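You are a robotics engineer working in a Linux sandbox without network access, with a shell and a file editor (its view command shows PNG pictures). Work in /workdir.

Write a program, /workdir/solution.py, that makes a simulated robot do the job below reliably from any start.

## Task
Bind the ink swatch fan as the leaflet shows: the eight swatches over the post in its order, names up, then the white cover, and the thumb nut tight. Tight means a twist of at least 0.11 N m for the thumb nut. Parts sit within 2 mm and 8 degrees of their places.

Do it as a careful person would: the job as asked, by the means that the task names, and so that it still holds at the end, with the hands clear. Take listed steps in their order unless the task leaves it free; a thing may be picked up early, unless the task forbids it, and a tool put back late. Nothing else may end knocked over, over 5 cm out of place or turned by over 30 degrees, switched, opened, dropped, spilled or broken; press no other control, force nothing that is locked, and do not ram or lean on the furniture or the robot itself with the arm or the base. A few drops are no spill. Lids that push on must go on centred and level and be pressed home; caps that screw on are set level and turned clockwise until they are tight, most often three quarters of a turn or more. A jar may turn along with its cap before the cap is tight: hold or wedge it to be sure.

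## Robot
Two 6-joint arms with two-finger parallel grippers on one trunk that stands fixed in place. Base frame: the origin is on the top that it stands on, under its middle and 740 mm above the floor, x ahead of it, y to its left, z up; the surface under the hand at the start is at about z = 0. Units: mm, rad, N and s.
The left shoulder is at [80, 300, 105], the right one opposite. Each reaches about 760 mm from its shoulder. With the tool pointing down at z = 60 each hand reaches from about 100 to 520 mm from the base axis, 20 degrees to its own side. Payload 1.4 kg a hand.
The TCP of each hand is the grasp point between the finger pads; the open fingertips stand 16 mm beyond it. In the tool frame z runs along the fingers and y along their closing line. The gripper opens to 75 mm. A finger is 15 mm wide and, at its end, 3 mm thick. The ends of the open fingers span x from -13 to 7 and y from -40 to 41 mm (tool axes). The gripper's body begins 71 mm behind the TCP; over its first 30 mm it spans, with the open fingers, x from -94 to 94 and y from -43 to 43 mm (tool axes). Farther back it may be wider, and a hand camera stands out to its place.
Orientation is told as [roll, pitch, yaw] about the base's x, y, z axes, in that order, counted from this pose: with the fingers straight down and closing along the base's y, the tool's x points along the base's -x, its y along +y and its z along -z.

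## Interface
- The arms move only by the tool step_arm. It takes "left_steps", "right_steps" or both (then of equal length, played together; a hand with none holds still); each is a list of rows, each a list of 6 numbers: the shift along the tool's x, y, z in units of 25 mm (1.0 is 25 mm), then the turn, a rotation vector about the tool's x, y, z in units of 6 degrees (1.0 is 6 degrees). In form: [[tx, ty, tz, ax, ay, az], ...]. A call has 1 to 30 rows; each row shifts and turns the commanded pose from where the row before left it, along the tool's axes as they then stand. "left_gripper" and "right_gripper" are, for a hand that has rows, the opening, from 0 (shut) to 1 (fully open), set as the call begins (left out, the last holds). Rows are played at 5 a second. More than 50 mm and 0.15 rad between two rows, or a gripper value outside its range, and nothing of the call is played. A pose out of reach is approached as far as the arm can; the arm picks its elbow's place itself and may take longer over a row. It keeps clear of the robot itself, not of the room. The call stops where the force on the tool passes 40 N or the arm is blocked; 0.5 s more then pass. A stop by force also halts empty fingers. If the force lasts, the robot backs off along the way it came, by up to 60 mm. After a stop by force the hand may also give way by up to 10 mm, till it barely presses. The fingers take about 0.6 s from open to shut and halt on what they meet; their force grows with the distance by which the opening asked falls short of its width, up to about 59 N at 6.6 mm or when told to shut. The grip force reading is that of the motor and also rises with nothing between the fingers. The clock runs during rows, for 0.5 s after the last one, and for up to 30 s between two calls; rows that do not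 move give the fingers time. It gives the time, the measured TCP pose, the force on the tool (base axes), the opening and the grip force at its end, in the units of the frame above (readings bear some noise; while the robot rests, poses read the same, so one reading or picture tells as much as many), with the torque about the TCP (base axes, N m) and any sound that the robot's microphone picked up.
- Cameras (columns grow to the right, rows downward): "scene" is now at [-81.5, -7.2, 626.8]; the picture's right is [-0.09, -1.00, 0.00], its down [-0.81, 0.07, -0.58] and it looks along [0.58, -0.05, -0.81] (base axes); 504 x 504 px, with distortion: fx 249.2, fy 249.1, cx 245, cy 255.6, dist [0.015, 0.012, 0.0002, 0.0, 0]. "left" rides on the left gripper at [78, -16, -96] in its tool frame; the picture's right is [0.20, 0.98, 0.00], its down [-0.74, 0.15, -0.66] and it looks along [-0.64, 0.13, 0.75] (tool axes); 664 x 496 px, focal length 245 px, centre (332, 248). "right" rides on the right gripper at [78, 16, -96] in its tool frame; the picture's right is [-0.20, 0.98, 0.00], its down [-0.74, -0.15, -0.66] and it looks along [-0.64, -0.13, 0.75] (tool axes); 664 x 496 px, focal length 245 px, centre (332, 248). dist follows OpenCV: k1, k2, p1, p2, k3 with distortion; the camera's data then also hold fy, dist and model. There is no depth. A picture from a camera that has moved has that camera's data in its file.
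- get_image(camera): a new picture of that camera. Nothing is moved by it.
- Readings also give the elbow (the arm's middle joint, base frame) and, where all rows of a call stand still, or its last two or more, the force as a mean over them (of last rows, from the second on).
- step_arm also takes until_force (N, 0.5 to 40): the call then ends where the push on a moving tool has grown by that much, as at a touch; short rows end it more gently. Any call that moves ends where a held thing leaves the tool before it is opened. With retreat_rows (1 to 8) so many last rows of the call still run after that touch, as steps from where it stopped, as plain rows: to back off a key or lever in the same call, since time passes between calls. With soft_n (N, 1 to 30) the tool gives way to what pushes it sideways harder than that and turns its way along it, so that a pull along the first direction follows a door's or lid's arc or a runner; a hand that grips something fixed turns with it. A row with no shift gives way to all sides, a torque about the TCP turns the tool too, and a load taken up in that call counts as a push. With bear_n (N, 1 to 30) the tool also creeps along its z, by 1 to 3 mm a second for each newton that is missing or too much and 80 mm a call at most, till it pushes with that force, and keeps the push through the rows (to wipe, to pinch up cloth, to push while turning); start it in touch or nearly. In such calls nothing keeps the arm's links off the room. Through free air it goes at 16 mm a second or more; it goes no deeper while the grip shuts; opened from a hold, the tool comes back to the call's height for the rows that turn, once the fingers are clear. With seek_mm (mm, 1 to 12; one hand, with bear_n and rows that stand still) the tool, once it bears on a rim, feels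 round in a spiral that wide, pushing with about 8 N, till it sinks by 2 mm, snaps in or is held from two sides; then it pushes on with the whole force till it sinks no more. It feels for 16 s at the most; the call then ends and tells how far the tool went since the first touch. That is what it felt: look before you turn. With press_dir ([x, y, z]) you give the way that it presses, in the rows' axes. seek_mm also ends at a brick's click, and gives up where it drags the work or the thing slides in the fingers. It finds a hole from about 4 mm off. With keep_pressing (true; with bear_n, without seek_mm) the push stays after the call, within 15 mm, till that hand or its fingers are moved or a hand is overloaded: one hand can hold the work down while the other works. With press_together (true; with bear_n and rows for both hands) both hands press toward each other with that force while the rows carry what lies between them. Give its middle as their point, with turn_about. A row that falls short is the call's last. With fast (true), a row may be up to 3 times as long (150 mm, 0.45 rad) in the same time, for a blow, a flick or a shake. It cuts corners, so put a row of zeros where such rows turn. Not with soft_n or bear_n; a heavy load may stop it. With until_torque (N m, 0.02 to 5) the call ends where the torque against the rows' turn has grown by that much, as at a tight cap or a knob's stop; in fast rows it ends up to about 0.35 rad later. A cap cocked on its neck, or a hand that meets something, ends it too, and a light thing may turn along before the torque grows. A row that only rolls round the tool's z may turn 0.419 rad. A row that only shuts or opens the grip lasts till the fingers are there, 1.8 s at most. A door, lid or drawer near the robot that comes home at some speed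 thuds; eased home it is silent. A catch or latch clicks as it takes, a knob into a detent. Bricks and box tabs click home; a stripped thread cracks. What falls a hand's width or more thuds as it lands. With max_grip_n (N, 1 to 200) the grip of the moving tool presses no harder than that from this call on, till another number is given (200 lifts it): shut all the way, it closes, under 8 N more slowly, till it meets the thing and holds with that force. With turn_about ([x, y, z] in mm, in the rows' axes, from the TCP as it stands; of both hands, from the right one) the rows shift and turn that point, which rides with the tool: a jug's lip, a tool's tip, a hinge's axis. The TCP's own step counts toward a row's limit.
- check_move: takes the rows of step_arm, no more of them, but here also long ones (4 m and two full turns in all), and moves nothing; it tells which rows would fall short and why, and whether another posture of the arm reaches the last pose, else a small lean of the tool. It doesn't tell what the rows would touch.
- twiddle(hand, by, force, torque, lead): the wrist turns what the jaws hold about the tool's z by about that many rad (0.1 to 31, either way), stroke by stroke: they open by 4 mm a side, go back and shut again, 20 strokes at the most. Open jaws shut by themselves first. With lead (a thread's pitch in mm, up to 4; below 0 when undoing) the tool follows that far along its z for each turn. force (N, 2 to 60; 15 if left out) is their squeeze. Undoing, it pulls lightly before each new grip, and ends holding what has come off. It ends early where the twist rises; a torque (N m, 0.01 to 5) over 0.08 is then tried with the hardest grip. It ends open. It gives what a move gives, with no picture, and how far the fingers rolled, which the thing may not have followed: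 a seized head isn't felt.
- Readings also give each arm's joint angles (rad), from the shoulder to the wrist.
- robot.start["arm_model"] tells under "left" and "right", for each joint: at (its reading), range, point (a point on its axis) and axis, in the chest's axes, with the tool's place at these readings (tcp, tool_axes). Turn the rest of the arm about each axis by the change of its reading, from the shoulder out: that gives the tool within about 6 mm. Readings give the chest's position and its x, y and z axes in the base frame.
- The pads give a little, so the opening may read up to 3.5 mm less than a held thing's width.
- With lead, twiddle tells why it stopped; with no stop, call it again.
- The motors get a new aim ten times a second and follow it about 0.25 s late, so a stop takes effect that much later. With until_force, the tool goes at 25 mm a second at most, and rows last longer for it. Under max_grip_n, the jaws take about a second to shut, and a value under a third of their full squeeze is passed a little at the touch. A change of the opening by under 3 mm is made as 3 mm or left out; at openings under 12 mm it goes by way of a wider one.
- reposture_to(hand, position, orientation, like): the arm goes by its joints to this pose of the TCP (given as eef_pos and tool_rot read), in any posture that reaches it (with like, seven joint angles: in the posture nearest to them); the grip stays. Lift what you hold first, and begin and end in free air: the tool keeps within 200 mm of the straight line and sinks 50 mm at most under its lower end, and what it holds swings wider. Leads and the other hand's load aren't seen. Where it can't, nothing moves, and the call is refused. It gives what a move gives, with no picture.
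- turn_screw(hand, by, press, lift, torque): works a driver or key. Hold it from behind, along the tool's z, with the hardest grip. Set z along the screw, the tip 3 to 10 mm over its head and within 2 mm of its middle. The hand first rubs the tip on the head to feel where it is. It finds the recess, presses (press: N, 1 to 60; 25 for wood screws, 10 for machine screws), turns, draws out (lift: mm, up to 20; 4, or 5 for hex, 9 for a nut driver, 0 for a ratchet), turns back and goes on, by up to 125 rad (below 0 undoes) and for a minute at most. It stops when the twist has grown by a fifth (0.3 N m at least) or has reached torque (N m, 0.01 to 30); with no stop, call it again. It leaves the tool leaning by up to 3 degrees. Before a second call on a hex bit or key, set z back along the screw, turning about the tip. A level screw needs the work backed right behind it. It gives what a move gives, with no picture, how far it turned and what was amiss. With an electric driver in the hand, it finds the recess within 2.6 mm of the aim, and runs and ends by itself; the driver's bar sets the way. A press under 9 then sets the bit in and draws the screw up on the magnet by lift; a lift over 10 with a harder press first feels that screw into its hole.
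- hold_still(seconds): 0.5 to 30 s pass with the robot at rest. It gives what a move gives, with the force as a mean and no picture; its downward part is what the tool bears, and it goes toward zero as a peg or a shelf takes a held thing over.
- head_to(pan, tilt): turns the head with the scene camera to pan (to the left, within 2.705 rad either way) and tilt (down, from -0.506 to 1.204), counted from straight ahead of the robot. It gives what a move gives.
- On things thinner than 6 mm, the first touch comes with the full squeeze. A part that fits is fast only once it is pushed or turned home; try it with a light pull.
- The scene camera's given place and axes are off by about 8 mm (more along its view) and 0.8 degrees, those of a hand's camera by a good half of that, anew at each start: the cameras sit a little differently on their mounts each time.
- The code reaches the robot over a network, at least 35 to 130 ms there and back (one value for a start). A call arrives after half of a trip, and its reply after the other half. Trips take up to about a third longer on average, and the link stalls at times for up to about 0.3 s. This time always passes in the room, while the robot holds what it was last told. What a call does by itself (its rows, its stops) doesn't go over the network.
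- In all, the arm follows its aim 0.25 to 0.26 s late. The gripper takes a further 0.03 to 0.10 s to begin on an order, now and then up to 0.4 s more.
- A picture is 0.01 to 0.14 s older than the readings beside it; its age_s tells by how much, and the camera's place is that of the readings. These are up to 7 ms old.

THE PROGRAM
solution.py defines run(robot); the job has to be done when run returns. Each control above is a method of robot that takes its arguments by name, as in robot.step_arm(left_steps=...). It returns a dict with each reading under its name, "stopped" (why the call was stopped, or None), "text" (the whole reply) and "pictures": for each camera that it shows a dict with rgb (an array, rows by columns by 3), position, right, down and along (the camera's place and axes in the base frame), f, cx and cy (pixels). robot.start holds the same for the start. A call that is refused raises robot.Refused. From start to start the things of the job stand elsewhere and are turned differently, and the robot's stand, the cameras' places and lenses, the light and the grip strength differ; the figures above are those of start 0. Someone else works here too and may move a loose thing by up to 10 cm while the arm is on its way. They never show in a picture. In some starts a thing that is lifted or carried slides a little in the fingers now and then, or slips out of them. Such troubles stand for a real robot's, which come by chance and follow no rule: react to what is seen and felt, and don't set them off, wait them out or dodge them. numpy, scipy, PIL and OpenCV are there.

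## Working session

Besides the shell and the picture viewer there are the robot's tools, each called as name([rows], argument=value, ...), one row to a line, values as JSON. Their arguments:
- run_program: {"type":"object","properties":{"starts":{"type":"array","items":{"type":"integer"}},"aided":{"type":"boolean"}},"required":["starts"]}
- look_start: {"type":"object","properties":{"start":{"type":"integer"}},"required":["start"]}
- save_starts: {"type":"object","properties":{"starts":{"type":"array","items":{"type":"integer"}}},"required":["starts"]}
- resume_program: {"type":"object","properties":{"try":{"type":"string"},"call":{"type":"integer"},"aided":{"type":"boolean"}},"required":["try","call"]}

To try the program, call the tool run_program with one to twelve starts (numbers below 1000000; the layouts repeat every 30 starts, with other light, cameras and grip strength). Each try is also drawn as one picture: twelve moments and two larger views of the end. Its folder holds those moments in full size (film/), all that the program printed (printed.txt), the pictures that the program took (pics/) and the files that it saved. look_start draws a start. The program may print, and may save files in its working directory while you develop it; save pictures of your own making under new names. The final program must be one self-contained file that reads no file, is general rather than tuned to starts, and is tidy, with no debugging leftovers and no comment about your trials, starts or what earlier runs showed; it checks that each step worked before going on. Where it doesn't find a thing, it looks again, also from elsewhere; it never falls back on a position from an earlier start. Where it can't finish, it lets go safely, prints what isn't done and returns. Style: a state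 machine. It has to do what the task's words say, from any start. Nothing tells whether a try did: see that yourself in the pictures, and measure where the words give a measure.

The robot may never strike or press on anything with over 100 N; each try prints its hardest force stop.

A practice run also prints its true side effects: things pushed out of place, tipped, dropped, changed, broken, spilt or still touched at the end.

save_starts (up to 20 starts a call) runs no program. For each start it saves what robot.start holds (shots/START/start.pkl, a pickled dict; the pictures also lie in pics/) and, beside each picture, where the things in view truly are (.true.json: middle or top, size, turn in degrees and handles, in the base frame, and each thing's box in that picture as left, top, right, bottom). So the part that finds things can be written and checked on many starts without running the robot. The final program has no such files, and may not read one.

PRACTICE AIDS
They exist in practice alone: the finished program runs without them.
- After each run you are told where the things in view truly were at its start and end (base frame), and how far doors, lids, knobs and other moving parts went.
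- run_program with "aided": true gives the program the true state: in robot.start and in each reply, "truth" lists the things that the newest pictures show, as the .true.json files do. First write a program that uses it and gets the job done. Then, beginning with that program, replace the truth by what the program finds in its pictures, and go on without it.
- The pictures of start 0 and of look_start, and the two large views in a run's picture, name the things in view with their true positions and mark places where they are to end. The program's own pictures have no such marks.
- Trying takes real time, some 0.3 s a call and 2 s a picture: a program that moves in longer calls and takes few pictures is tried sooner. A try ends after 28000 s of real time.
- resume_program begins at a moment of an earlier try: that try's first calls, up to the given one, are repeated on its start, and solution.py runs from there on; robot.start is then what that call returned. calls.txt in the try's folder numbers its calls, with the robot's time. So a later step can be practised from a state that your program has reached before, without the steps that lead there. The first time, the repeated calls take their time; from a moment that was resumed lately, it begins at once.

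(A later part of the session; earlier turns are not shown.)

```bash
cd /workdir; ls; wc -l src/*.py dev/*; cat src/a_geometry.py src/b_vision.py
```

```text
__pycache__
dev
pics
runs
shots
solution.py
src
start0
view
     245 src/a_geometry.py
     345 src/b_vision.py
     266 src/c_arm.py
     276 src/d_table.py
     166 src/e_plan.py
     365 src/f_job.py
       2 dev/build.sh
   66184 dev/cams.pkl
       5 dev/dump.py
      39 dev/exp2.py
      23 dev/exp_head.py
    6337 dev/fix.pkl
     378 dev/fix2.pkl
      34 dev/kin.py
      37 dev/load.py
      21 dev/m1.py
      29 dev/m2.py
      27 dev/m3.py
      40 dev/m4.py
      28 dev/m5.py
       8 dev/m6.py
      10 dev/m7.py
      14 dev/mont.py
       3 dev/p.sh
      34 dev/reach.py
      68 dev/shim.py
      14 dev/t_bias.py
      24 dev/t_geo.py
      11 dev/t_lag.py
      13 dev/t_nut.py
      15 dev/t_obs.py
      16 dev/t_plan.py
      11 dev/t_scene.py
       5 dev/t_survey.py
      33 dev/t_tips.py
      38 dev/t_tips2.py
      33 dev/t_tips3.py
      15 dev/tile.py
      30 dev/truefit.py
      73 dev/vis.py
      18 dev/x1.py
      12 dev/x_head.py
       9 dev/z.py
   75354 total
"""Bind the ink swatch fan: eight swatches over the post, the white cover, the thumb nut.

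The scene camera maps the board. The hand cameras fit the outlines of the known parts, which
gives the places of the parts and teaches each arm how far its motor readings are off. The left
hand threads every part; a part that it cannot take the right way round is first laid out anew.
Units are mm, rad and N.
"""
import copy
import itertools

import cv2
import numpy as np
from scipy.spatial.transform import Rotation

# The leaflet's order, from the back cover up.
ORDER = ("red", "orange", "yellow", "green", "blue", "purple", "brown", "grey", "cover")

# A plate's frame has its origin in the middle of its top face and its x towards the hole.
PLATE_LENGTH, PLATE_WIDTH, CORNER_RADIUS = 120.0, 38.0, 6.0
HOLE_AT, HOLE_RADIUS = 45.0, 3.4
BOARD_LENGTH, BOARD_WIDTH, BOARD_TOP = 620.0, 280.0, 10.0
REST_TOP = 19.2          # of the bars on which the swatches wait
BLOCK_TOP = 19.2         # of the jig's corner blocks
BACK_TOP = 19.5          # of the back cover in its jig
POST_TOP, PIN_TOP = 48.0, 45.0
PIN_AT = (-35.0, 22.5)
NUT_RADIUS, NUT_HEIGHT, NUT_HEAD, NUT_BORE = 11.4, 13.0, 10.0, 3.0
LEAFLET_GAP, LEAFLET_LEAN, LEAFLET_HEIGHT = 12.0, np.radians(26), 270.0

# Colours against the board's: log brightness, log red/green, log green/blue.
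COLOURS = {
    "red": (-0.91, 1.25, -0.40), "orange": (-0.50, 0.50, 0.67), "yellow": (-0.41, 0.12, 1.37),
    "green": (-0.72, -0.82, 0.20), "blue": (-0.79, -0.44, -0.65), "purple": (-0.52, 0.43, -0.75),
    "brown": (-0.89, 0.29, 0.18), "grey": (-0.04, -0.06, -0.10), "cover": (0.22, -0.05, -0.09),
    "back": (-1.32, -0.01, -0.10), "nut": (-0.75, 0.17, 0.56), "blocks": (-0.12, 0.10, 0.22),
    "board": (0.0, 0.0, 0.0),
}
PALE = ("grey", "cover")

# The gripper in the tool frame.
FULL_OPENING = 75.0
TIP = np.array([0.0, 0.0, 16.0])        # between the fingers' ends
FINGER_RIM = np.array([(6.4, 43.4, 0), (6.9, 40.1, 16), (7, 37.5, 16), (-4.2, 37.5, 16),
                       (-13.5, 37.5, 6)])   # an open finger's outline, as its camera sees it
LEFT_CAMERA_AT = np.array([78.4, -16.3, -96.6])     # the right one is its mirror image
LEFT_CAMERA_AXES = np.array([(0.2029, 0.9792, 0), (-0.7383, 0.1531, -0.6569), (-0.6432, 0.1332, 0.754)]).T
TOOL_DOWN = np.diag([-1.0, 1.0, -1.0])
UP = np.array([0.0, 0.0, 1.0])


# ---------------------------------------------------------------- poses

def turn(rotvec):
    return Rotation.from_rotvec(rotvec).as_matrix()


def pose(position=(0, 0, 0), rotation=None):
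    result = np.eye(4)
    result[:3, 3] = position
    if rotation is not None:
        result[:3, :3] = rotation
    return result


def flat_pose(x, y, z, yaw):
    return pose((x, y, z), turn(yaw * UP))


def inverse(frame):
    return pose(-frame[:3, :3].T @ frame[:3, 3], frame[:3, :3].T)


def carry(frame, points):
    """Points given in a frame, in that frame's parent."""
    return np.asarray(points, float) @ frame[:3, :3].T + frame[:3, 3]


def nudge(frame, twist):
    """The frame shifted by twist[:3] and turned about its origin by twist[3:]."""
    return pose(frame[:3, 3] + twist[:3], turn(twist[3:]) @ frame[:3, :3])


def shifted(frame, shift):
    return pose(frame[:3, 3] + shift, frame[:3, :3])


def twist_between(start, end):
    spin = Rotation.from_matrix(end[:3, :3] @ start[:3, :3].T).as_rotvec()
    return np.r_[end[:3, 3] - start[:3, 3], spin]


def yaw_of(frame):
    return np.arctan2(frame[1, 0], frame[0, 0])


def tilt_of(frame):
    return np.arccos(np.clip(frame[2, 2], -1, 1))


def wrap(angle):
    return (angle + np.pi) % (2 * np.pi) - np.pi


def square_up(matrix):
    u, _, vt = np.linalg.svd(matrix)
    return u @ vt


def spread(x, y, z, roll, pitch, yaw):
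    """Covariance of a twist from standard deviations in mm and degrees."""
    return np.diag(np.r_[x, y, z, np.radians([roll, pitch, yaw])] ** 2)


def in_axes(frame, doubt):
    """A covariance given in a frame's axes, in the axes of that frame's parent."""
    spin = np.kron(np.eye(2), frame[:3, :3])
    return spin @ doubt @ spin.T


def grid(xs, ys, z):
    x, y = np.meshgrid(xs, ys, indexing="ij")
    return np.stack([x, y, np.full(x.shape, float(z))], -1)


# ---------------------------------------------------------------- shapes

def line_edge(start, end, normal, step):
    count = int(np.hypot(*np.subtract(end, start)) / step) + 1
    return np.linspace(start, end, count), np.tile(normal, (count, 1))


def box_edges(length, width, corner, step):
    a, b = length / 2, width / 2
    return [edge for s in (1, -1) for edge in (
        line_edge((corner - a, s * b), (a - corner, s * b), (0, s), step),
        line_edge((s * a, corner - b), (s * a, b - corner), (s, 0), step * 0.7))]


def round_edge(centre_x, radius, outward, count):
    angles = np.arange(count) * 2 * np.pi / count
    normals = np.c_[np.cos(angles), np.sin(angles)]
    return normals * radius + (centre_x, 0), normals * outward


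class Shape:
    """The edges of a thing's top face, with the side that drops below them."""

    def __init__(self, edges, side, size=None, bore=None):
        rim_count = sum(len(points) for points, _ in edges)
        edges = edges + ([bore] if bore else [])
        self.points, self.normals = (
            np.pad(np.vstack([edge[i] for edge in edges]).astype(float), ((0, 0), (0, 1)))
            for i in (0, 1))
        self.rim = np.arange(len(self.points)) < rim_count
        self.side = side
        self.size = size


def thickness(name):
    return 3.0 if name in ("cover", "back") else 2.0


def grip_width(name):
    return 2 * NUT_RADIUS if name == "nut" else PLATE_WIDTH


def plate_shape(name):
    bore = None if name == "back" else round_edge(HOLE_AT, HOLE_RADIUS, -1, 14)
    return Shape(box_edges(PLATE_LENGTH, PLATE_WIDTH, CORNER_RADIUS + 0.5, 3.0), thickness(name),
                 (PLATE_LENGTH, PLATE_WIDTH, thickness(name)), bore)


def block_edges():
    """Outer edges of the jig's four L-shaped corner blocks."""
    return [edge for a in (1, -1) for b in (1, -1) for edge in (
        line_edge((a * 65.3, b * 6.5), (a * 65.3, b * 23), (a, 0), 1.2),
        line_edge((a * 47.5, b * 24.3), (a * 64, b * 24.3), (0, b), 1.2),
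        line_edge((a * 61.5, b * 5.0), (a * 64.2, b * 5.0), (0, -b), 1.2))]


SHAPES = {name: plate_shape(name) for name in ORDER + ("back",)}
SHAPES["blocks"] = Shape(block_edges(), 0.0)
SHAPES["board"] = Shape(box_edges(BOARD_LENGTH, BOARD_WIDTH, 3.0, 7.0), BOARD_TOP)
SHAPES["nut"] = Shape([round_edge(0, NUT_RADIUS, 1, 48)], NUT_HEAD,
                      (2 * NUT_RADIUS, 2 * NUT_RADIUS, NUT_HEIGHT), round_edge(0, NUT_BORE, -1, 14))


class Thing:
    """A shape at a pose, with the covariance of that pose."""

    def __init__(self, name, frame, doubt, hole_known=False):
        self.name, self.frame, self.doubt, self.hole_known = name, frame, doubt, hole_known
        self.shape = SHAPES[name]

    @property
    def position(self):
        return self.frame[:3, 3]

    @property
    def known(self):
        """Whether a hand camera has seen it where it lies, and which end has the hole."""
        return self.hole_known and self.doubt is not ROUGHLY

    def at(self, frame, doubt=None):
        """A copy at another pose."""
        return Thing(self.name, frame, self.doubt if doubt is None else doubt, self.hole_known)

    def corners(self):
        length, width, height = self.shape.size
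        return carry(self.frame, [(x * length / 2, y * width / 2, z)
                                  for x in (-1, 1) for y in (-1, 1) for z in (0, -height)])

    def covers(self, points, margin):
        """Which points lie over or under the thing, or within the margin of it."""
        local = carry(inverse(self.frame), points)
        half = np.array(self.shape.size[:2]) / 2 + margin
        return (np.abs(local[..., :2]) < half).all(-1)

    def hides(self, eye, points, margin):
        """Which points the thing hides from the eye."""
        length, width, height = self.shape.size
        low = np.array([-length / 2 - margin, -width / 2 - margin, -height])
        high = np.array([length / 2 + margin, width / 2 + margin, 0.0])
        local = inverse(self.frame)
        origin = carry(local, eye)
        rays = carry(local, points) - origin + 1e-9
        a, b = (low - origin) / rays, (high - origin) / rays
        enter, leave = np.minimum(a, b).max(-1), np.maximum(a, b).min(-1)
        return (enter < leave) & (enter < 1 - 1e-3) & (leave > 0)


def lying(shift, yaw):
    """Doubt about a thing that lies flat at a known height."""
    return spread(shift, shift, 0.05, 0.03, 0.03, yaw)


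def floating(shift, angle):
    return spread(shift, shift, shift, angle, angle, angle)


FIXED = lying(0.02, 0.01)
CLOSELY = spread(0.8, 0.8, 0.2, 0.1, 0.1, 0.6)      # a part seen to lie level
ABOUT = spread(2, 2, 1, 0.5, 0.5, 1.5)
ROUGHLY = spread(6, 6, 6, 2, 2, 4)                  # a part that no hand camera has seen where it lies
HALF_TURN = flat_pose(0, 0, 0, np.pi)

# ---------------------------------------------------------------- pictures

PALM_ROW = 330      # below this row a hand camera sees its own gripper


def colour_features(rgb, board):
    logs = np.log((rgb + 12.0) / (board + 12.0))
    return np.stack([logs.mean(-1), logs[..., 0] - logs[..., 1], logs[..., 1] - logs[..., 2]], -1)


def likeness(features, name):
    """From 0 to 1: how well colour features match a part, in light or in shade."""
    brightness, *hue = COLOURS[name]
    hue_spread = 0.2 if name == "back" else 0.05 + 0.2 * np.hypot(*hue)
    light_spread = 0.6 if name == "nut" else 0.35
    distance = (((features[..., 0] - brightness) / light_spread) ** 2
                + ((features[..., 1:] - hue) ** 2).sum(-1) / hue_spread ** 2)
    return np.exp(-0.5 * distance).astype(np.float32)


def lit_colour(colours):
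    brightness = colours.sum(1)
    return np.median(colours[brightness >= np.percentile(brightness, 30)], 0)


def camera_frame(picture):
    axes = np.c_[picture["right"], picture["down"], picture["along"]]
    return pose(picture["position"], square_up(axes))


class View:
    """A picture with its camera, which rides at `mount` on the pose `carrier`."""

    def __init__(self, picture, carrier=None, mount=None):
        self.rgb = picture["rgb"].astype(np.float32)
        self.focal = np.array([picture["f"], picture.get("fy", picture["f"])])
        self.centre = np.array([picture["cx"], picture["cy"]]) - 0.5
        self.distortion = picture.get("dist")
        self.carrier = camera_frame(picture) if carrier is None else carrier
        self.mount = np.eye(4) if mount is None else mount
        self.clear = np.ones(self.rgb.shape[:2], np.float32)
        self.seen = set()       # what has been recognised in it
        self.board_colour = np.percentile(self.rgb[:len(self.rgb) // 2], 70, axis=(0, 1))

    @property
    def camera(self):
        return self.carrier @ self.mount

    @property
    def eye(self):
        return self.camera[:3, 3]

    def pixels(self, local):
        """Pixels of points in the camera's frame; those behind it land far outside."""
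        depth = local[..., 2:]
        xy = np.where(depth > 5, local[..., :2] / np.maximum(depth, 5), 9.0)
        if self.distortion is not None:
            k1, k2, p1, p2, k3 = self.distortion
            x, y = xy[..., :1], xy[..., 1:]
            r2 = x * x + y * y
            xy = xy * (1 + k1 * r2 + k2 * r2 ** 2 + k3 * r2 ** 3) + np.concatenate(
                [2 * p1 * x * y + p2 * (r2 + 2 * x * x), p1 * (r2 + 2 * y * y) + 2 * p2 * x * y], -1)
        return xy * self.focal + self.centre

    def project(self, points):
        return self.pixels(carry(inverse(self.camera), points))

    def project_nudged(self, points, twists):
        """Pixels of the points for each of many twists of the carrier."""
        pivot = self.carrier[:3, 3]
        return self.project((points - pivot - twists[:, None, :3]) @ turn(twists[:, 3:]) + pivot)

    def sample(self, pixels, image=None):
        image = self.rgb if image is None else image
        flat = np.clip(pixels, -1e4, 1e4).astype(np.float32).reshape(-1, pixels.shape[-2], 2)
        values = cv2.remap(image, flat[..., 0], flat[..., 1], cv2.INTER_LINEAR, borderValue=0)
        return values.reshape(pixels.shape[:-1] + image.shape[2:])

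    def sees(self, points):
        return self.sample(self.project(points), self.clear) > 0.99

    def features(self, points):
        return colour_features(self.sample(self.project(points)), self.board_colour)

    def mask_gripper(self, opening):
        hulls = [[(x, s * (opening / 2 + y), z) for z, xs, ys in (
            (16, (-4, 7), (0, 3)), (-62, (-70, 12), (0, 23))) for x in xs for y in ys]
            for s in (1, -1)]
        for hull in hulls:
            pixels = self.pixels(carry(inverse(self.mount), hull))
            cv2.fillConvexPoly(self.clear, cv2.convexHull(pixels.round().astype(np.int32)), 0.0)
        self.clear[PALM_ROW:] = 0
        self.clear = cv2.erode(self.clear, np.ones((7, 7), np.uint8))

    def with_fingers(self):
        """A copy in which only the gripper's body is masked."""
        other = copy.copy(self)
        other.clear = np.ones_like(self.clear)
        other.clear[PALM_ROW:] = 0
        return other

    def balance(self, board, things):
        """Take the board's colour from where it lies bare."""
        points = carry(board.frame, grid(np.arange(-296, 297, 8.0), np.arange(-128, 129, 8.0), 0))
        points = points.reshape(-1, 3)
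        bare = self.sees(points)
        for thing in things:
            if thing.shape.size:
                bare &= ~thing.covers(points, 10) & ~thing.hides(self.eye, points, 6)
        if bare.sum() > 20:
            colours = self.sample(self.project(points[bare]))
            self.board_colour = lit_colour(colours)
            unclipped = colours[colours.max(1) < 250]
            if self.board_colour.max() >= 250 and len(unclipped) > 20:
                hue = lit_colour(unclipped)
                self.board_colour = hue * (self.board_colour / hue).max()


# ---------------------------------------------------------------- fitting outlines

def hidden(view, points, owner, occluders, margin):
    """Which points of a thing are hidden by other things."""
    result = np.zeros(points.shape[:-1], bool)
    for other in occluders:
        if other.name != owner.name and other.shape.size:
            result |= other.hides(view.eye, points, margin)
    return result


def find_edges(view, thing, reach, occluders):
    """Look along the normals of a thing's outline for the edges in the picture.

    Returns the outline's indices, the pixels found, the normals in the picture, which of them
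    were in view and which showed an edge.
    """
    shape, frame = thing.shape, thing.frame
    points, normals = carry(frame, shape.points), shape.normals @ frame[:3, :3].T
    index = np.flatnonzero(view.sees(points) & view.sees(points + 2 * normals)
                           & ~hidden(view, points, thing, occluders, 1.5)
                           & (shape.rim | thing.hole_known))
    if not len(index):
        return index, np.zeros((0, 2)), np.zeros((0, 2)), np.zeros(0, bool)
    points, normals = points[index], normals[index]
    top = view.project(points)
    along = view.project(points + 0.2 * np.cross(frame[:3, 2], normals)) - top
    along /= np.linalg.norm(along, axis=1, keepdims=True) + 1e-9
    across = along[:, ::-1] * (1, -1)
    across *= np.sign(((view.project(points + 0.2 * normals) - top) * across).sum(1))[:, None]
    side = ((view.project(points - shape.side * frame[:3, 2]) - top) * across).sum(1)
    side = np.where(shape.rim[index], np.maximum(side, 0), 0)
    steps = np.arange(-reach - 1.5, reach + 1.6, 0.5)

    def profile(offset):
        line = top[:, None] + (steps + offset[:, None])[..., None] * across[:, None]
        return sum(view.sample(line + k * along[:, None]) for k in (-0.8, 0, 0.8)) / 3

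    def slope(colours):
        return np.sqrt(np.linalg.norm(colours[:, 4:-1] - colours[:, 1:-4], axis=2))

    upper = profile(np.zeros(len(top)))
    strength = (slope(upper) + slope(profile(side))) / 2
    offsets = (steps[4:-1] + steps[1:-4]) / 2
    inside = likeness(colour_features(upper[:, :-5], view.board_colour), thing.name)
    inside = cv2.dilate(inside, np.array([[1, 1, 1, 0, 0]], np.uint8))
    score = strength * (0.4 + inside) * np.exp(-0.25 * (offsets / reach) ** 2)
    rows, best = np.arange(len(top)), np.clip(score.argmax(1), 1, len(offsets) - 2)
    for _ in range(2):
        climb = np.stack([strength[rows, best + k] for k in (-1, 0, 1)]).argmax(0) - 1
        best = np.clip(best + climb, 1, len(offsets) - 2)
    a, b, c = (strength[rows, best + k] for k in (-1, 0, 1))
    offset = offsets[best] + 0.5 * np.clip(0.5 * (a - c) / np.minimum(a - 2 * b + c, -1e-6), -1, 1)
    found = (b > 2.6) & (b >= a) & (b >= c)
    return index, top + offset[:, None] * across, across, found


def edge_terms(view, thing, edges):
    """Residuals in pixels, the outline's points, and each residual's slope by its point."""
    index, pixels, across, found = edges
    points = carry(thing.frame, thing.shape.points[index[found]])
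    local = carry(inverse(view.camera), points)
    normal = across[found]
    residuals = ((view.pixels(local) - pixels[found]) * normal).sum(1)
    slope = np.c_[normal, -(normal * local[:, :2]).sum(1) / local[:, 2]]
    return residuals, points, slope * (view.focal[0] / local[:, 2:]) @ view.camera[:3, :3].T


def fit_outlines(view, doubt, things, reach, occluders=(), expected=None):
    """Move the camera and the things, each within its doubt, till the outlines match.

    The camera's doubt is about the carrier pose `expected`, or else about its present one.
    Returns its remaining doubt and, by name, each thing's edge points as (matching, in view).
    """
    size = 6 * (len(things) + 1)
    prior = np.zeros((size, size))
    for k, covariance in enumerate([doubt] + [thing.doubt for thing in things]):
        prior[6 * k:6 * k + 6, 6 * k:6 * k + 6] = np.linalg.inv(covariance)
    origins = [view.carrier if expected is None else expected] + [thing.frame for thing in things]
    state = np.r_[twist_between(origins[0], view.carrier), np.zeros(size - 6)]
    for span in [r for r in (12, 8, 5, 3) if r <= reach] + [2, 1.5]:
        edges = [find_edges(view, thing, span, occluders) for thing in things]
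        for scale in (span / 2, span / 3, span / 4):
            normal, gradient, matches = prior.copy(), prior @ state, {}
            for k, (thing, found) in enumerate(zip(things, edges), 1):
                residuals, points, slope = edge_terms(view, thing, found)
                jacobian = np.c_[-slope, -np.cross(points - view.carrier[:3, 3], slope),
                                 slope, np.cross(points - thing.position, slope)]
                weights = 2.0 / (1 + (residuals / scale) ** 2) ** 1.5
                columns = np.r_[0:6, 6 * k:6 * k + 6]
                normal[np.ix_(columns, columns)] += jacobian.T @ (jacobian * weights[:, None])
                gradient[columns] += jacobian.T @ (weights * residuals)
                matches[thing.name] = int((np.abs(residuals) < 0.7).sum()), len(found[0])
            state -= np.linalg.solve(normal, gradient)
            view.carrier = nudge(origins[0], state[:6])
            for k, thing in enumerate(things, 1):
                thing.frame = nudge(origins[k], state[6 * k:6 * k + 6])
    return np.linalg.inv(normal)[:6, :6], matches


def random_search(score, doubt, blurs):
    """The twist with the best score within a doubt, sought in ever sharper pictures."""
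    random = np.random.default_rng(0)
    mean, covariance, stiffness = np.zeros(6), 1.5 * doubt, np.linalg.inv(doubt)
    for blur in blurs:
        twists = mean + random.standard_normal((700, 6)) @ np.linalg.cholesky(covariance).T
        scores = score(twists, blur) - 0.3 * ((twists @ stiffness) * twists).sum(1)
        elite = twists[np.argsort(-scores)[:35]]
        mean, covariance = elite.mean(0), 1.5 * np.cov(elite.T) + 0.0002 * doubt
    return mean


def match_colours(view, things, doubt, move_camera, occluders=()):
    """Move the camera, or else the one thing, so that outlines enclose their colours."""
    features = colour_features(view.rgb, view.board_colour)
    probes = []
    for thing in things:
        rim = np.flatnonzero(thing.shape.rim)[::3]
        points, normals = thing.shape.points[rim], thing.shape.normals[rim]
        points = carry(thing.frame, np.r_[points - 3 * normals, points + 4 * normals])
        weights = np.repeat([1.0, -0.8], len(rim)) * ~hidden(view, points, thing, occluders, 2)
        probes.append((points, weights, likeness(features, thing.name) * view.clear))

    def pixels(points, twists):
        if move_camera:
            return view.project_nudged(points, twists)
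        pivot = things[0].position
        return view.project((points - pivot) @ turn(-twists[:, 3:]) + pivot + twists[:, None, :3])

    def score(twists, blur):
        return sum(view.sample(pixels(points, twists), cv2.GaussianBlur(image, (0, 0), blur)) @ weights
                   for points, weights, image in probes)

    twist = random_search(score, doubt, (7, 5, 4, 3, 2, 1.5, 1))
    if move_camera:
        view.carrier = nudge(view.carrier, twist)
    else:
        things[0].frame = nudge(things[0].frame, twist)


def measure_mount(picture, mount):
    """A hand camera's twist about the fingertips from its nominal mount, with the hand wide open."""
    view = View(picture, pose(TIP), pose(-TIP) @ mount)
    points, normals = [], []
    for side in (1, -1):
        rim = FINGER_RIM * (1, side, 1)
        for start, end in zip(rim, rim[1:]):
            count = int(np.linalg.norm(end - start) / 0.7)
            points.append(start + (np.arange(count)[:, None] + 0.5) / count * (end - start))
            normal = side * (view.project(end) - view.project(start))[::-1] * (-1, 1)
            normals.append(np.tile(normal / np.linalg.norm(normal), (count, 1)))
    points, normals = np.vstack(points), np.vstack(normals)
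    brightness = view.rgb.max(2)
    finger_level = np.percentile(brightness[255:300, 190:470], 25)

    def score(twists, blur):
        pixels, step = view.project_nudged(points, twists), max(blur, 1.0)
        soft = cv2.GaussianBlur(view.rgb, (0, 0), blur)
        inner, outer = (view.sample(pixels + s * step * normals, soft) for s in (-1, 1))
        level = view.sample(pixels - (step + 1) * normals, brightness) / finger_level
        contrast = np.sqrt(np.linalg.norm(outer - inner, axis=2)) * (outer.max(2) > inner.max(2))
        return (contrast / (1 + (level / 2.5) ** 4)).sum(1) / 3

    return random_search(score, floating(5, 0.4), (4, 3, 2.5, 2, 1.5, 1, 0.7, 0.5, 0.5))


def face_features(view, thing, occluders):
    """Colour features of the visible part of a thing's top face."""
    rim = thing.shape.rim
    points = carry(thing.frame, thing.shape.points[rim] - 4 * thing.shape.normals[rim])
    return view.features(points)[view.sees(points) & ~hidden(view, points, thing, occluders, 1)]


def colour_share(view, thing, occluders=()):
    """From 0 to 1: how well a thing's top face shows the thing's colour."""
    features = face_features(view, thing, occluders)
    return float(likeness(features, thing.name).mean()) if len(features) >= 12 else 0.0


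def lightness(view, thing, occluders):
    """The log brightness of a thing's top face against the board's, shadows aside."""
    return np.percentile(face_features(view, thing, occluders)[:, 0], 75)


# ---------------------------------------------------------------- searching a plane

CELL = 2.0


def search_plane(view, name, points, taken=()):
    """The best place for a part on a level grid of points: (score from 0 to 1, pose)."""
    image = likeness(view.features(points), name) * view.sees(points)
    for thing in taken:
        image *= ~thing.covers(points, 2)
    span = np.arange(-72, 73, CELL)
    u, v = np.meshgrid(span, span, indexing="ij")
    best = (-1.0, None)
    for yaw in [0.0] if name == "nut" else np.radians(np.arange(0, 180, 5)):
        if name == "nut":
            outside = np.hypot(u, v) - NUT_RADIUS
        else:
            along, across = u * np.cos(yaw) + v * np.sin(yaw), v * np.cos(yaw) - u * np.sin(yaw)
            outside = np.maximum(np.abs(along) - PLATE_LENGTH / 2, np.abs(across) - PLATE_WIDTH / 2)
        inner, ring = (outside < -1) & (outside > -10), (outside > 3) & (outside < 10)
        kernel = (inner / inner.sum() - ring / ring.sum()).astype(np.float32)
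        scores = cv2.filter2D(image, -1, kernel, borderType=cv2.BORDER_REPLICATE)
        i, j = np.unravel_index(scores.argmax(), scores.shape)
        if scores[i, j] > best[0]:
            best = float(scores[i, j]), flat_pose(*points[i, j], yaw)
    return best


def hole_evidence(view, plate, occluders):
    """Above 0 if the plate's +x end shows a clean hole or its other end shows print."""
    def evidence(x):
        disc, inner, outer = (
            carry(plate.frame, np.pad(round_edge(x, radius, 1, 24)[0], ((0, 0), (0, 1))))
            for radius in (1.7, 5.5, 8))
        points = np.r_[disc, inner, outer]
        if not (view.sees(points) & ~hidden(view, points, plate, occluders, 1)).all():
            return 0.0
        features = view.features(points)
        contrast = np.linalg.norm(features - np.median(features[len(disc):], 0), axis=1)
        return np.percentile(contrast[:len(disc)], 25) - 1.5 * np.percentile(contrast[len(disc):], 90)

    return evidence(HOLE_AT) - evidence(-HOLE_AT)
```

```bash
cd /workdir; cat src/c_arm.py
```

```text
# ---------------------------------------------------------------- the arms

JOINTS = [0, 1, 3, 4, 5, 6]     # the places of the six real joints in the robot's lists
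JOINT_FRICTION = np.array([6, 12, 12, 9, 7, 10]) * 1e-3   # how far a joint trails its command


class Interrupted(Exception):
    """A step didn't go as meant."""


class Kinematics:
    """One arm's joint geometry, as the motors read it."""

    def __init__(self, model, chest):
        self.rest = np.array(model["at"])[JOINTS]
        self.limits = np.array(model["range"])[JOINTS]
        self.points = np.array(model["point"])[JOINTS] + chest
        self.axes = np.array(model["axis"])[JOINTS]
        self.axes /= np.linalg.norm(self.axes, axis=1, keepdims=True)
        self.tool = pose(np.array(model["tcp"]) + chest, square_up(np.array(model["tool_axes"]).T))
        roll_point, roll_axis = self.points[5], self.axes[5]
        wrist = roll_point + roll_axis * ((self.points[4] - roll_point) @ roll_axis)
        self.wrist = carry(inverse(self.tool), wrist)
        outward = np.cross(self.axes[1], UP)
        plane = [(p - self.points[0]) @ outward + 1j * p[2] for p in (*self.points[1:4], wrist)]
        self.shoulder, self.links = plane[0], np.diff(plane)
        tool_z = self.tool[:3, 2]
        self.signs = np.sign([self.axes[0] @ UP, -1, -1, -1,
                              np.cross(self.axes[4], tool_z) @ self.axes[1], roll_axis @ tool_z])
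        self.rest_angles = self.angles(self.tool)[0]

    def forward(self, joints):
        """The tool's pose, and each joint's axis and a point on it."""
        frame, points, axes = np.eye(4), [], []
        for point, axis, angle in zip(self.points, self.axes, joints - self.rest):
            points.append(carry(frame, point))
            axes.append(frame[:3, :3] @ axis)
            spin = turn(axis * angle)
            frame = frame @ pose(point - spin @ point, spin)
        return frame @ self.tool, np.array(points), np.array(axes)

    def angles(self, tool):
        """Geometric angles of the six joints for a pose, and the elbow's bend."""
        wrist = carry(tool, self.wrist)
        radial = wrist[:2] - self.points[0, :2]
        heading = np.arctan2(radial[1], radial[0])
        x_axis, _, z_axis = tool[:3, :3].T @ turn(heading * UP)
        hand = np.angle(z_axis[0] + 1j * z_axis[2])
        upper, fore, last = np.abs(self.links)
        span = np.hypot(*radial) + 1j * wrist[2] - last * np.exp(1j * hand) - self.shoulder
        bend = np.arccos(np.clip((abs(span) ** 2 - upper ** 2 - fore ** 2) / (2 * upper * fore), -1, 1))
        lift = np.angle(span) + np.arctan2(fore * np.sin(bend), upper + fore * np.cos(bend))
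        swing_axis = np.array([np.sin(hand), 0, -np.cos(hand)])
        roll = np.arctan2(np.cross(swing_axis, x_axis) @ z_axis, swing_axis @ x_axis)
        return np.array([heading, lift, -bend, hand - lift + bend, np.arcsin(z_axis[1]), roll]), bend

    def solve(self, tool):
        """Joint angles for a pose, and their least margin to a limit or to the stretched arm."""
        angles, bend = self.angles(tool)
        joints = self.rest + self.signs * wrap(angles - self.rest_angles)
        margins = np.r_[joints - self.limits[:, 0], self.limits[:, 1] - joints, (bend - 0.3) / 2]
        return joints, margins.min()


class ReadingError:
    """Kalman filter for the twist from the tool's read pose to its true pose.

    The twist is a sum of effects that follow the posture, plus a rest that fades as the arm
    moves on, plus the joints' play.
    """

    REST = spread(2.5, 2.5, 2.0, 0.5, 0.5, 0.5)
    PLAY = spread(0.7, 0.7, 0.4, 0.08, 0.08, 0.12)

    def __init__(self, kinematics, joints):
        self.kinematics, self.joints = kinematics, joints
        count = self.effects(joints).shape[1]
        self.state = np.zeros(count)
        self.covariance = np.eye(count)
        self.covariance[-6:, -6:] = self.REST

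    def effects(self, joints):
        tool, points, axes = self.kinematics.forward(joints)
        tcp, outward = tool[:3, 3], np.cross(axes[1], UP)
        stretch = ((tcp - points[0]) @ outward - 330) / 120
        usual = np.array([-44 * outward - 239 * UP, -44 * outward - 199 * UP, -44 * outward])
        arms = np.array([*(tcp - points[3:] - usual), *np.zeros((8, 3)), *(tcp - points)])
        turns = np.radians([3.5 * axes[3], 2 * axes[4], 2.5 * axes[5], axes[1], axes[4], UP,
                            0.7 * outward, 0.7 * stretch * axes[1], *(0.5 * tool[:3, :3].T),
                            *(0.8 * axes)])
        shifts = np.array([*(7 * np.eye(3)), *(2 * tool[:3, :3].T), 4 * outward, 4 * axes[1],
                           3 * stretch * outward, 2 * stretch * UP])
        return np.block([[np.cross(turns, arms), turns], [shifts, 0 * shifts], [np.eye(6)]]).T

    def memory(self, joints):
        fade = np.ones(len(self.state))
        fade[-6:] = np.exp(-np.linalg.norm((joints - self.joints) * [2, 1, 1, 1, 1, 0.6]) / 1.2)
        return fade

    def twist(self, joints):
        return self.effects(joints) @ (self.state * self.memory(joints))

    def advance(self, joints):
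        """Go on to a new posture; gives the doubt about the twist there."""
        fade = self.memory(joints)
        self.joints, self.state = joints, self.state * fade
        self.covariance *= np.outer(fade, fade)
        self.covariance[-6:, -6:] += (1 - fade[-1] ** 2) * self.REST + 0.5 * self.PLAY
        effects = self.effects(joints)
        return effects @ self.covariance @ effects.T + 0.2 * self.PLAY

    def learn(self, twist, doubt, surprise, remaining):
        """Take in a measured twist; an unforeseen part of it goes to the rest that fades."""
        self.covariance[-6:, -6:] += surprise
        gain = self.covariance @ self.effects(self.joints).T @ np.linalg.inv(doubt + surprise)
        self.state += gain @ (twist - self.twist(self.joints))
        self.covariance -= gain @ (doubt + surprise - remaining) @ gain.T


class Arm:
    """One arm with its camera. Poses given to it and by it are true poses of the tool."""

    def __init__(self, robot, side):
        self.robot, self.side = robot, side
        self.take(robot.start)
        self.kinematics = Kinematics(robot.start["arm_model"][side],
                                     np.array(robot.start["chest position"]))
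        self.command = self.read_pose
        self.lag = np.zeros(6)      # of the joints behind their command, friction aside
        self.error = ReadingError(self.kinematics, self.joints)
        self.outside = 1 if side == "left" else -1
        mirror = np.array([1, self.outside, 1])
        self.nominal_mount = pose(LEFT_CAMERA_AT * mirror, square_up(
            LEFT_CAMERA_AXES * mirror[:, None] * (self.outside, 1, 1)))
        self.mount_twists = [measure_mount(robot.start["pictures"][side], self.nominal_mount)]
        self.held = None            # a Thing in the tool frame

    def reading(self, name):
        return self.reply[f"{self.side}_{name}"]

    def take(self, reply):
        self.reply = reply
        spin = Rotation.from_euler("xyz", self.reading("tool_rot")).as_matrix()
        self.read_pose = pose(self.reading("eef_pos"), spin @ TOOL_DOWN)

    @property
    def joints(self):
        return self.kinematics.solve(self.read_pose)[0]

    @property
    def tool(self):
        return nudge(self.read_pose, self.error.twist(self.joints))

    @property
    def opening(self):
        return self.reading("width")

    @property
    def loads(self):
        """What the hand holds, in the base frame: one thing or none."""
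        return [self.held.at(self.tool @ self.held.frame)] if self.held else []

    @property
    def mount(self):
        return nudge(pose(TIP), np.median(self.mount_twists, 0)) @ pose(-TIP) @ self.nominal_mount

    @property
    def camera(self):
        return self.tool @ self.mount

    def holds(self):
        """Whether the fingers stand as wide as the part that they have taken."""
        return self.held is not None and abs(self.opening - grip_width(self.held.name)) < 3

    def solve(self, tool):
        """Joint angles that bring the tool to a pose, and their margin."""
        joints, _ = self.kinematics.solve(tool)
        return self.kinematics.solve(nudge(tool, -self.error.twist(joints)))

    def pointing(self, position, pitch=0.0, roll=0.0):
        """The tool's pose at a position, pointing down and outwards from this arm's base."""
        heading = np.arctan2(*(position[:2] - self.kinematics.points[0, :2])[::-1])
        return pose(position, turn(heading * UP) @ turn((0, pitch, 0)) @ turn(roll * UP) @ TOOL_DOWN)

    def posture(self, joints):
        return self.kinematics.forward(joints)[0]

    def play(self, frames, opening=None, **options):
        """Command the read poses, one for each row."""
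        rows = []
        for frame in frames:
            step = inverse(self.command) @ frame
            spin = Rotation.from_matrix(step[:3, :3]).as_rotvec(degrees=True)
            rows.append(np.r_[step[:3, 3] / 25, spin / 6].tolist())
            self.command = frame
        if opening is not None:
            options[f"{self.side}_gripper"] = opening / FULL_OPENING
        for first in range(0, len(rows), 30):
            self.take(self.robot.step_arm(**{f"{self.side}_steps": rows[first:first + 30]}, **options))
            if self.reply["stopped"]:
                self.command = self.posture(self.joints + self.lag)
                raise Interrupted(self.reply["stopped"])

    def path(self, start, end, step):
        """Poses on the straight line between two postures, turned as the joints would turn them."""
        first, last = self.posture(start), self.posture(end)
        count = 1 + int(max(np.linalg.norm(last[:3, 3] - first[:3, 3]) / step,
                            np.linalg.norm((end - start)[[0, 4, 5]]) / 0.1,
                            np.linalg.norm(twist_between(first, last)[3:]) / 0.1))
        return [pose(first[:3, 3] + share * (last[:3, 3] - first[:3, 3]),
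                     self.posture(start + share * (end - start))[:3, :3])
                for share in np.arange(1, count + 1) / count]

    def friction(self, tool):
        """How far the joints trail their command while the tool sinks."""
        low, high = (self.kinematics.solve(shifted(tool, dz * UP))[0] for dz in (-5, 5))
        return JOINT_FRICTION * np.r_[1, np.sign(low - high)[1:4], 1, 1]

    def route(self, targets, step):
        joints, frames = self.kinematics.solve(self.command)[0], []
        for target in targets:
            frames += self.path(joints, target, step)
            joints = target
        return frames

    def move(self, *tools, step=25.0, **options):
        """Go through the poses in straight lines."""
        self.play(self.route([self.solve(tool)[0] + self.lag for tool in tools], step), **options)

    def arrive(self, *tools, step=25.0, **options):
        """Go through the poses, and reach the last with every joint coming from the same side.

        So the joints' friction and play are the same each time, and their lag can be learned.
        """
        friction = self.friction(tools[-1])
        targets = [self.solve(tool)[0] + self.lag for tool in tools]
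        last_rows = [self.posture(targets[-1] + share * friction) for share in (-2.5, -0.5, 0.4, 0.8, 1, 1)]
        targets[-1] = targets[-1] - 2.5 * friction
        self.play(self.route(targets, step) + last_rows, **options)
        lag = self.kinematics.solve(self.command)[0] - self.joints - friction
        if np.abs(lag - self.lag).max() < 0.04:
            self.lag = self.lag + (lag - self.lag) * (0.9 if len(tools) > 1 else 0.45)

    def sink(self, tool, step=4.0, **options):
        """Go on downwards to a pose after arriving over it."""
        frames = self.route([self.solve(tool)[0] + self.lag + self.friction(tool)], step)
        self.play(frames + frames[-1:], **options)

    def follow(self, tools, **options):
        """Go along closely spaced poses, leading each joint by its friction."""
        targets = np.array([self.solve(tool)[0] for tool in tools])
        lead = 0.7 * JOINT_FRICTION * np.tanh(np.gradient(targets, axis=0) / 0.002)
        self.play(self.route(targets + self.lag + lead, 25.0), **options)

    def grip(self, opening, rows=3, **options):
        self.play([self.command] * rows, opening, **options)

    def view(self):
        """A new picture, from where the camera is thought to be."""
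        picture = self.robot.get_image(camera=self.side)["pictures"][self.side]
        if len(self.mount_twists) < 3 and self.opening > FULL_OPENING - 0.5:
            self.mount_twists.append(measure_mount(picture, self.nominal_mount))
        view = View(picture, self.tool, self.mount)
        view.mask_gripper(self.opening)
        return view
```

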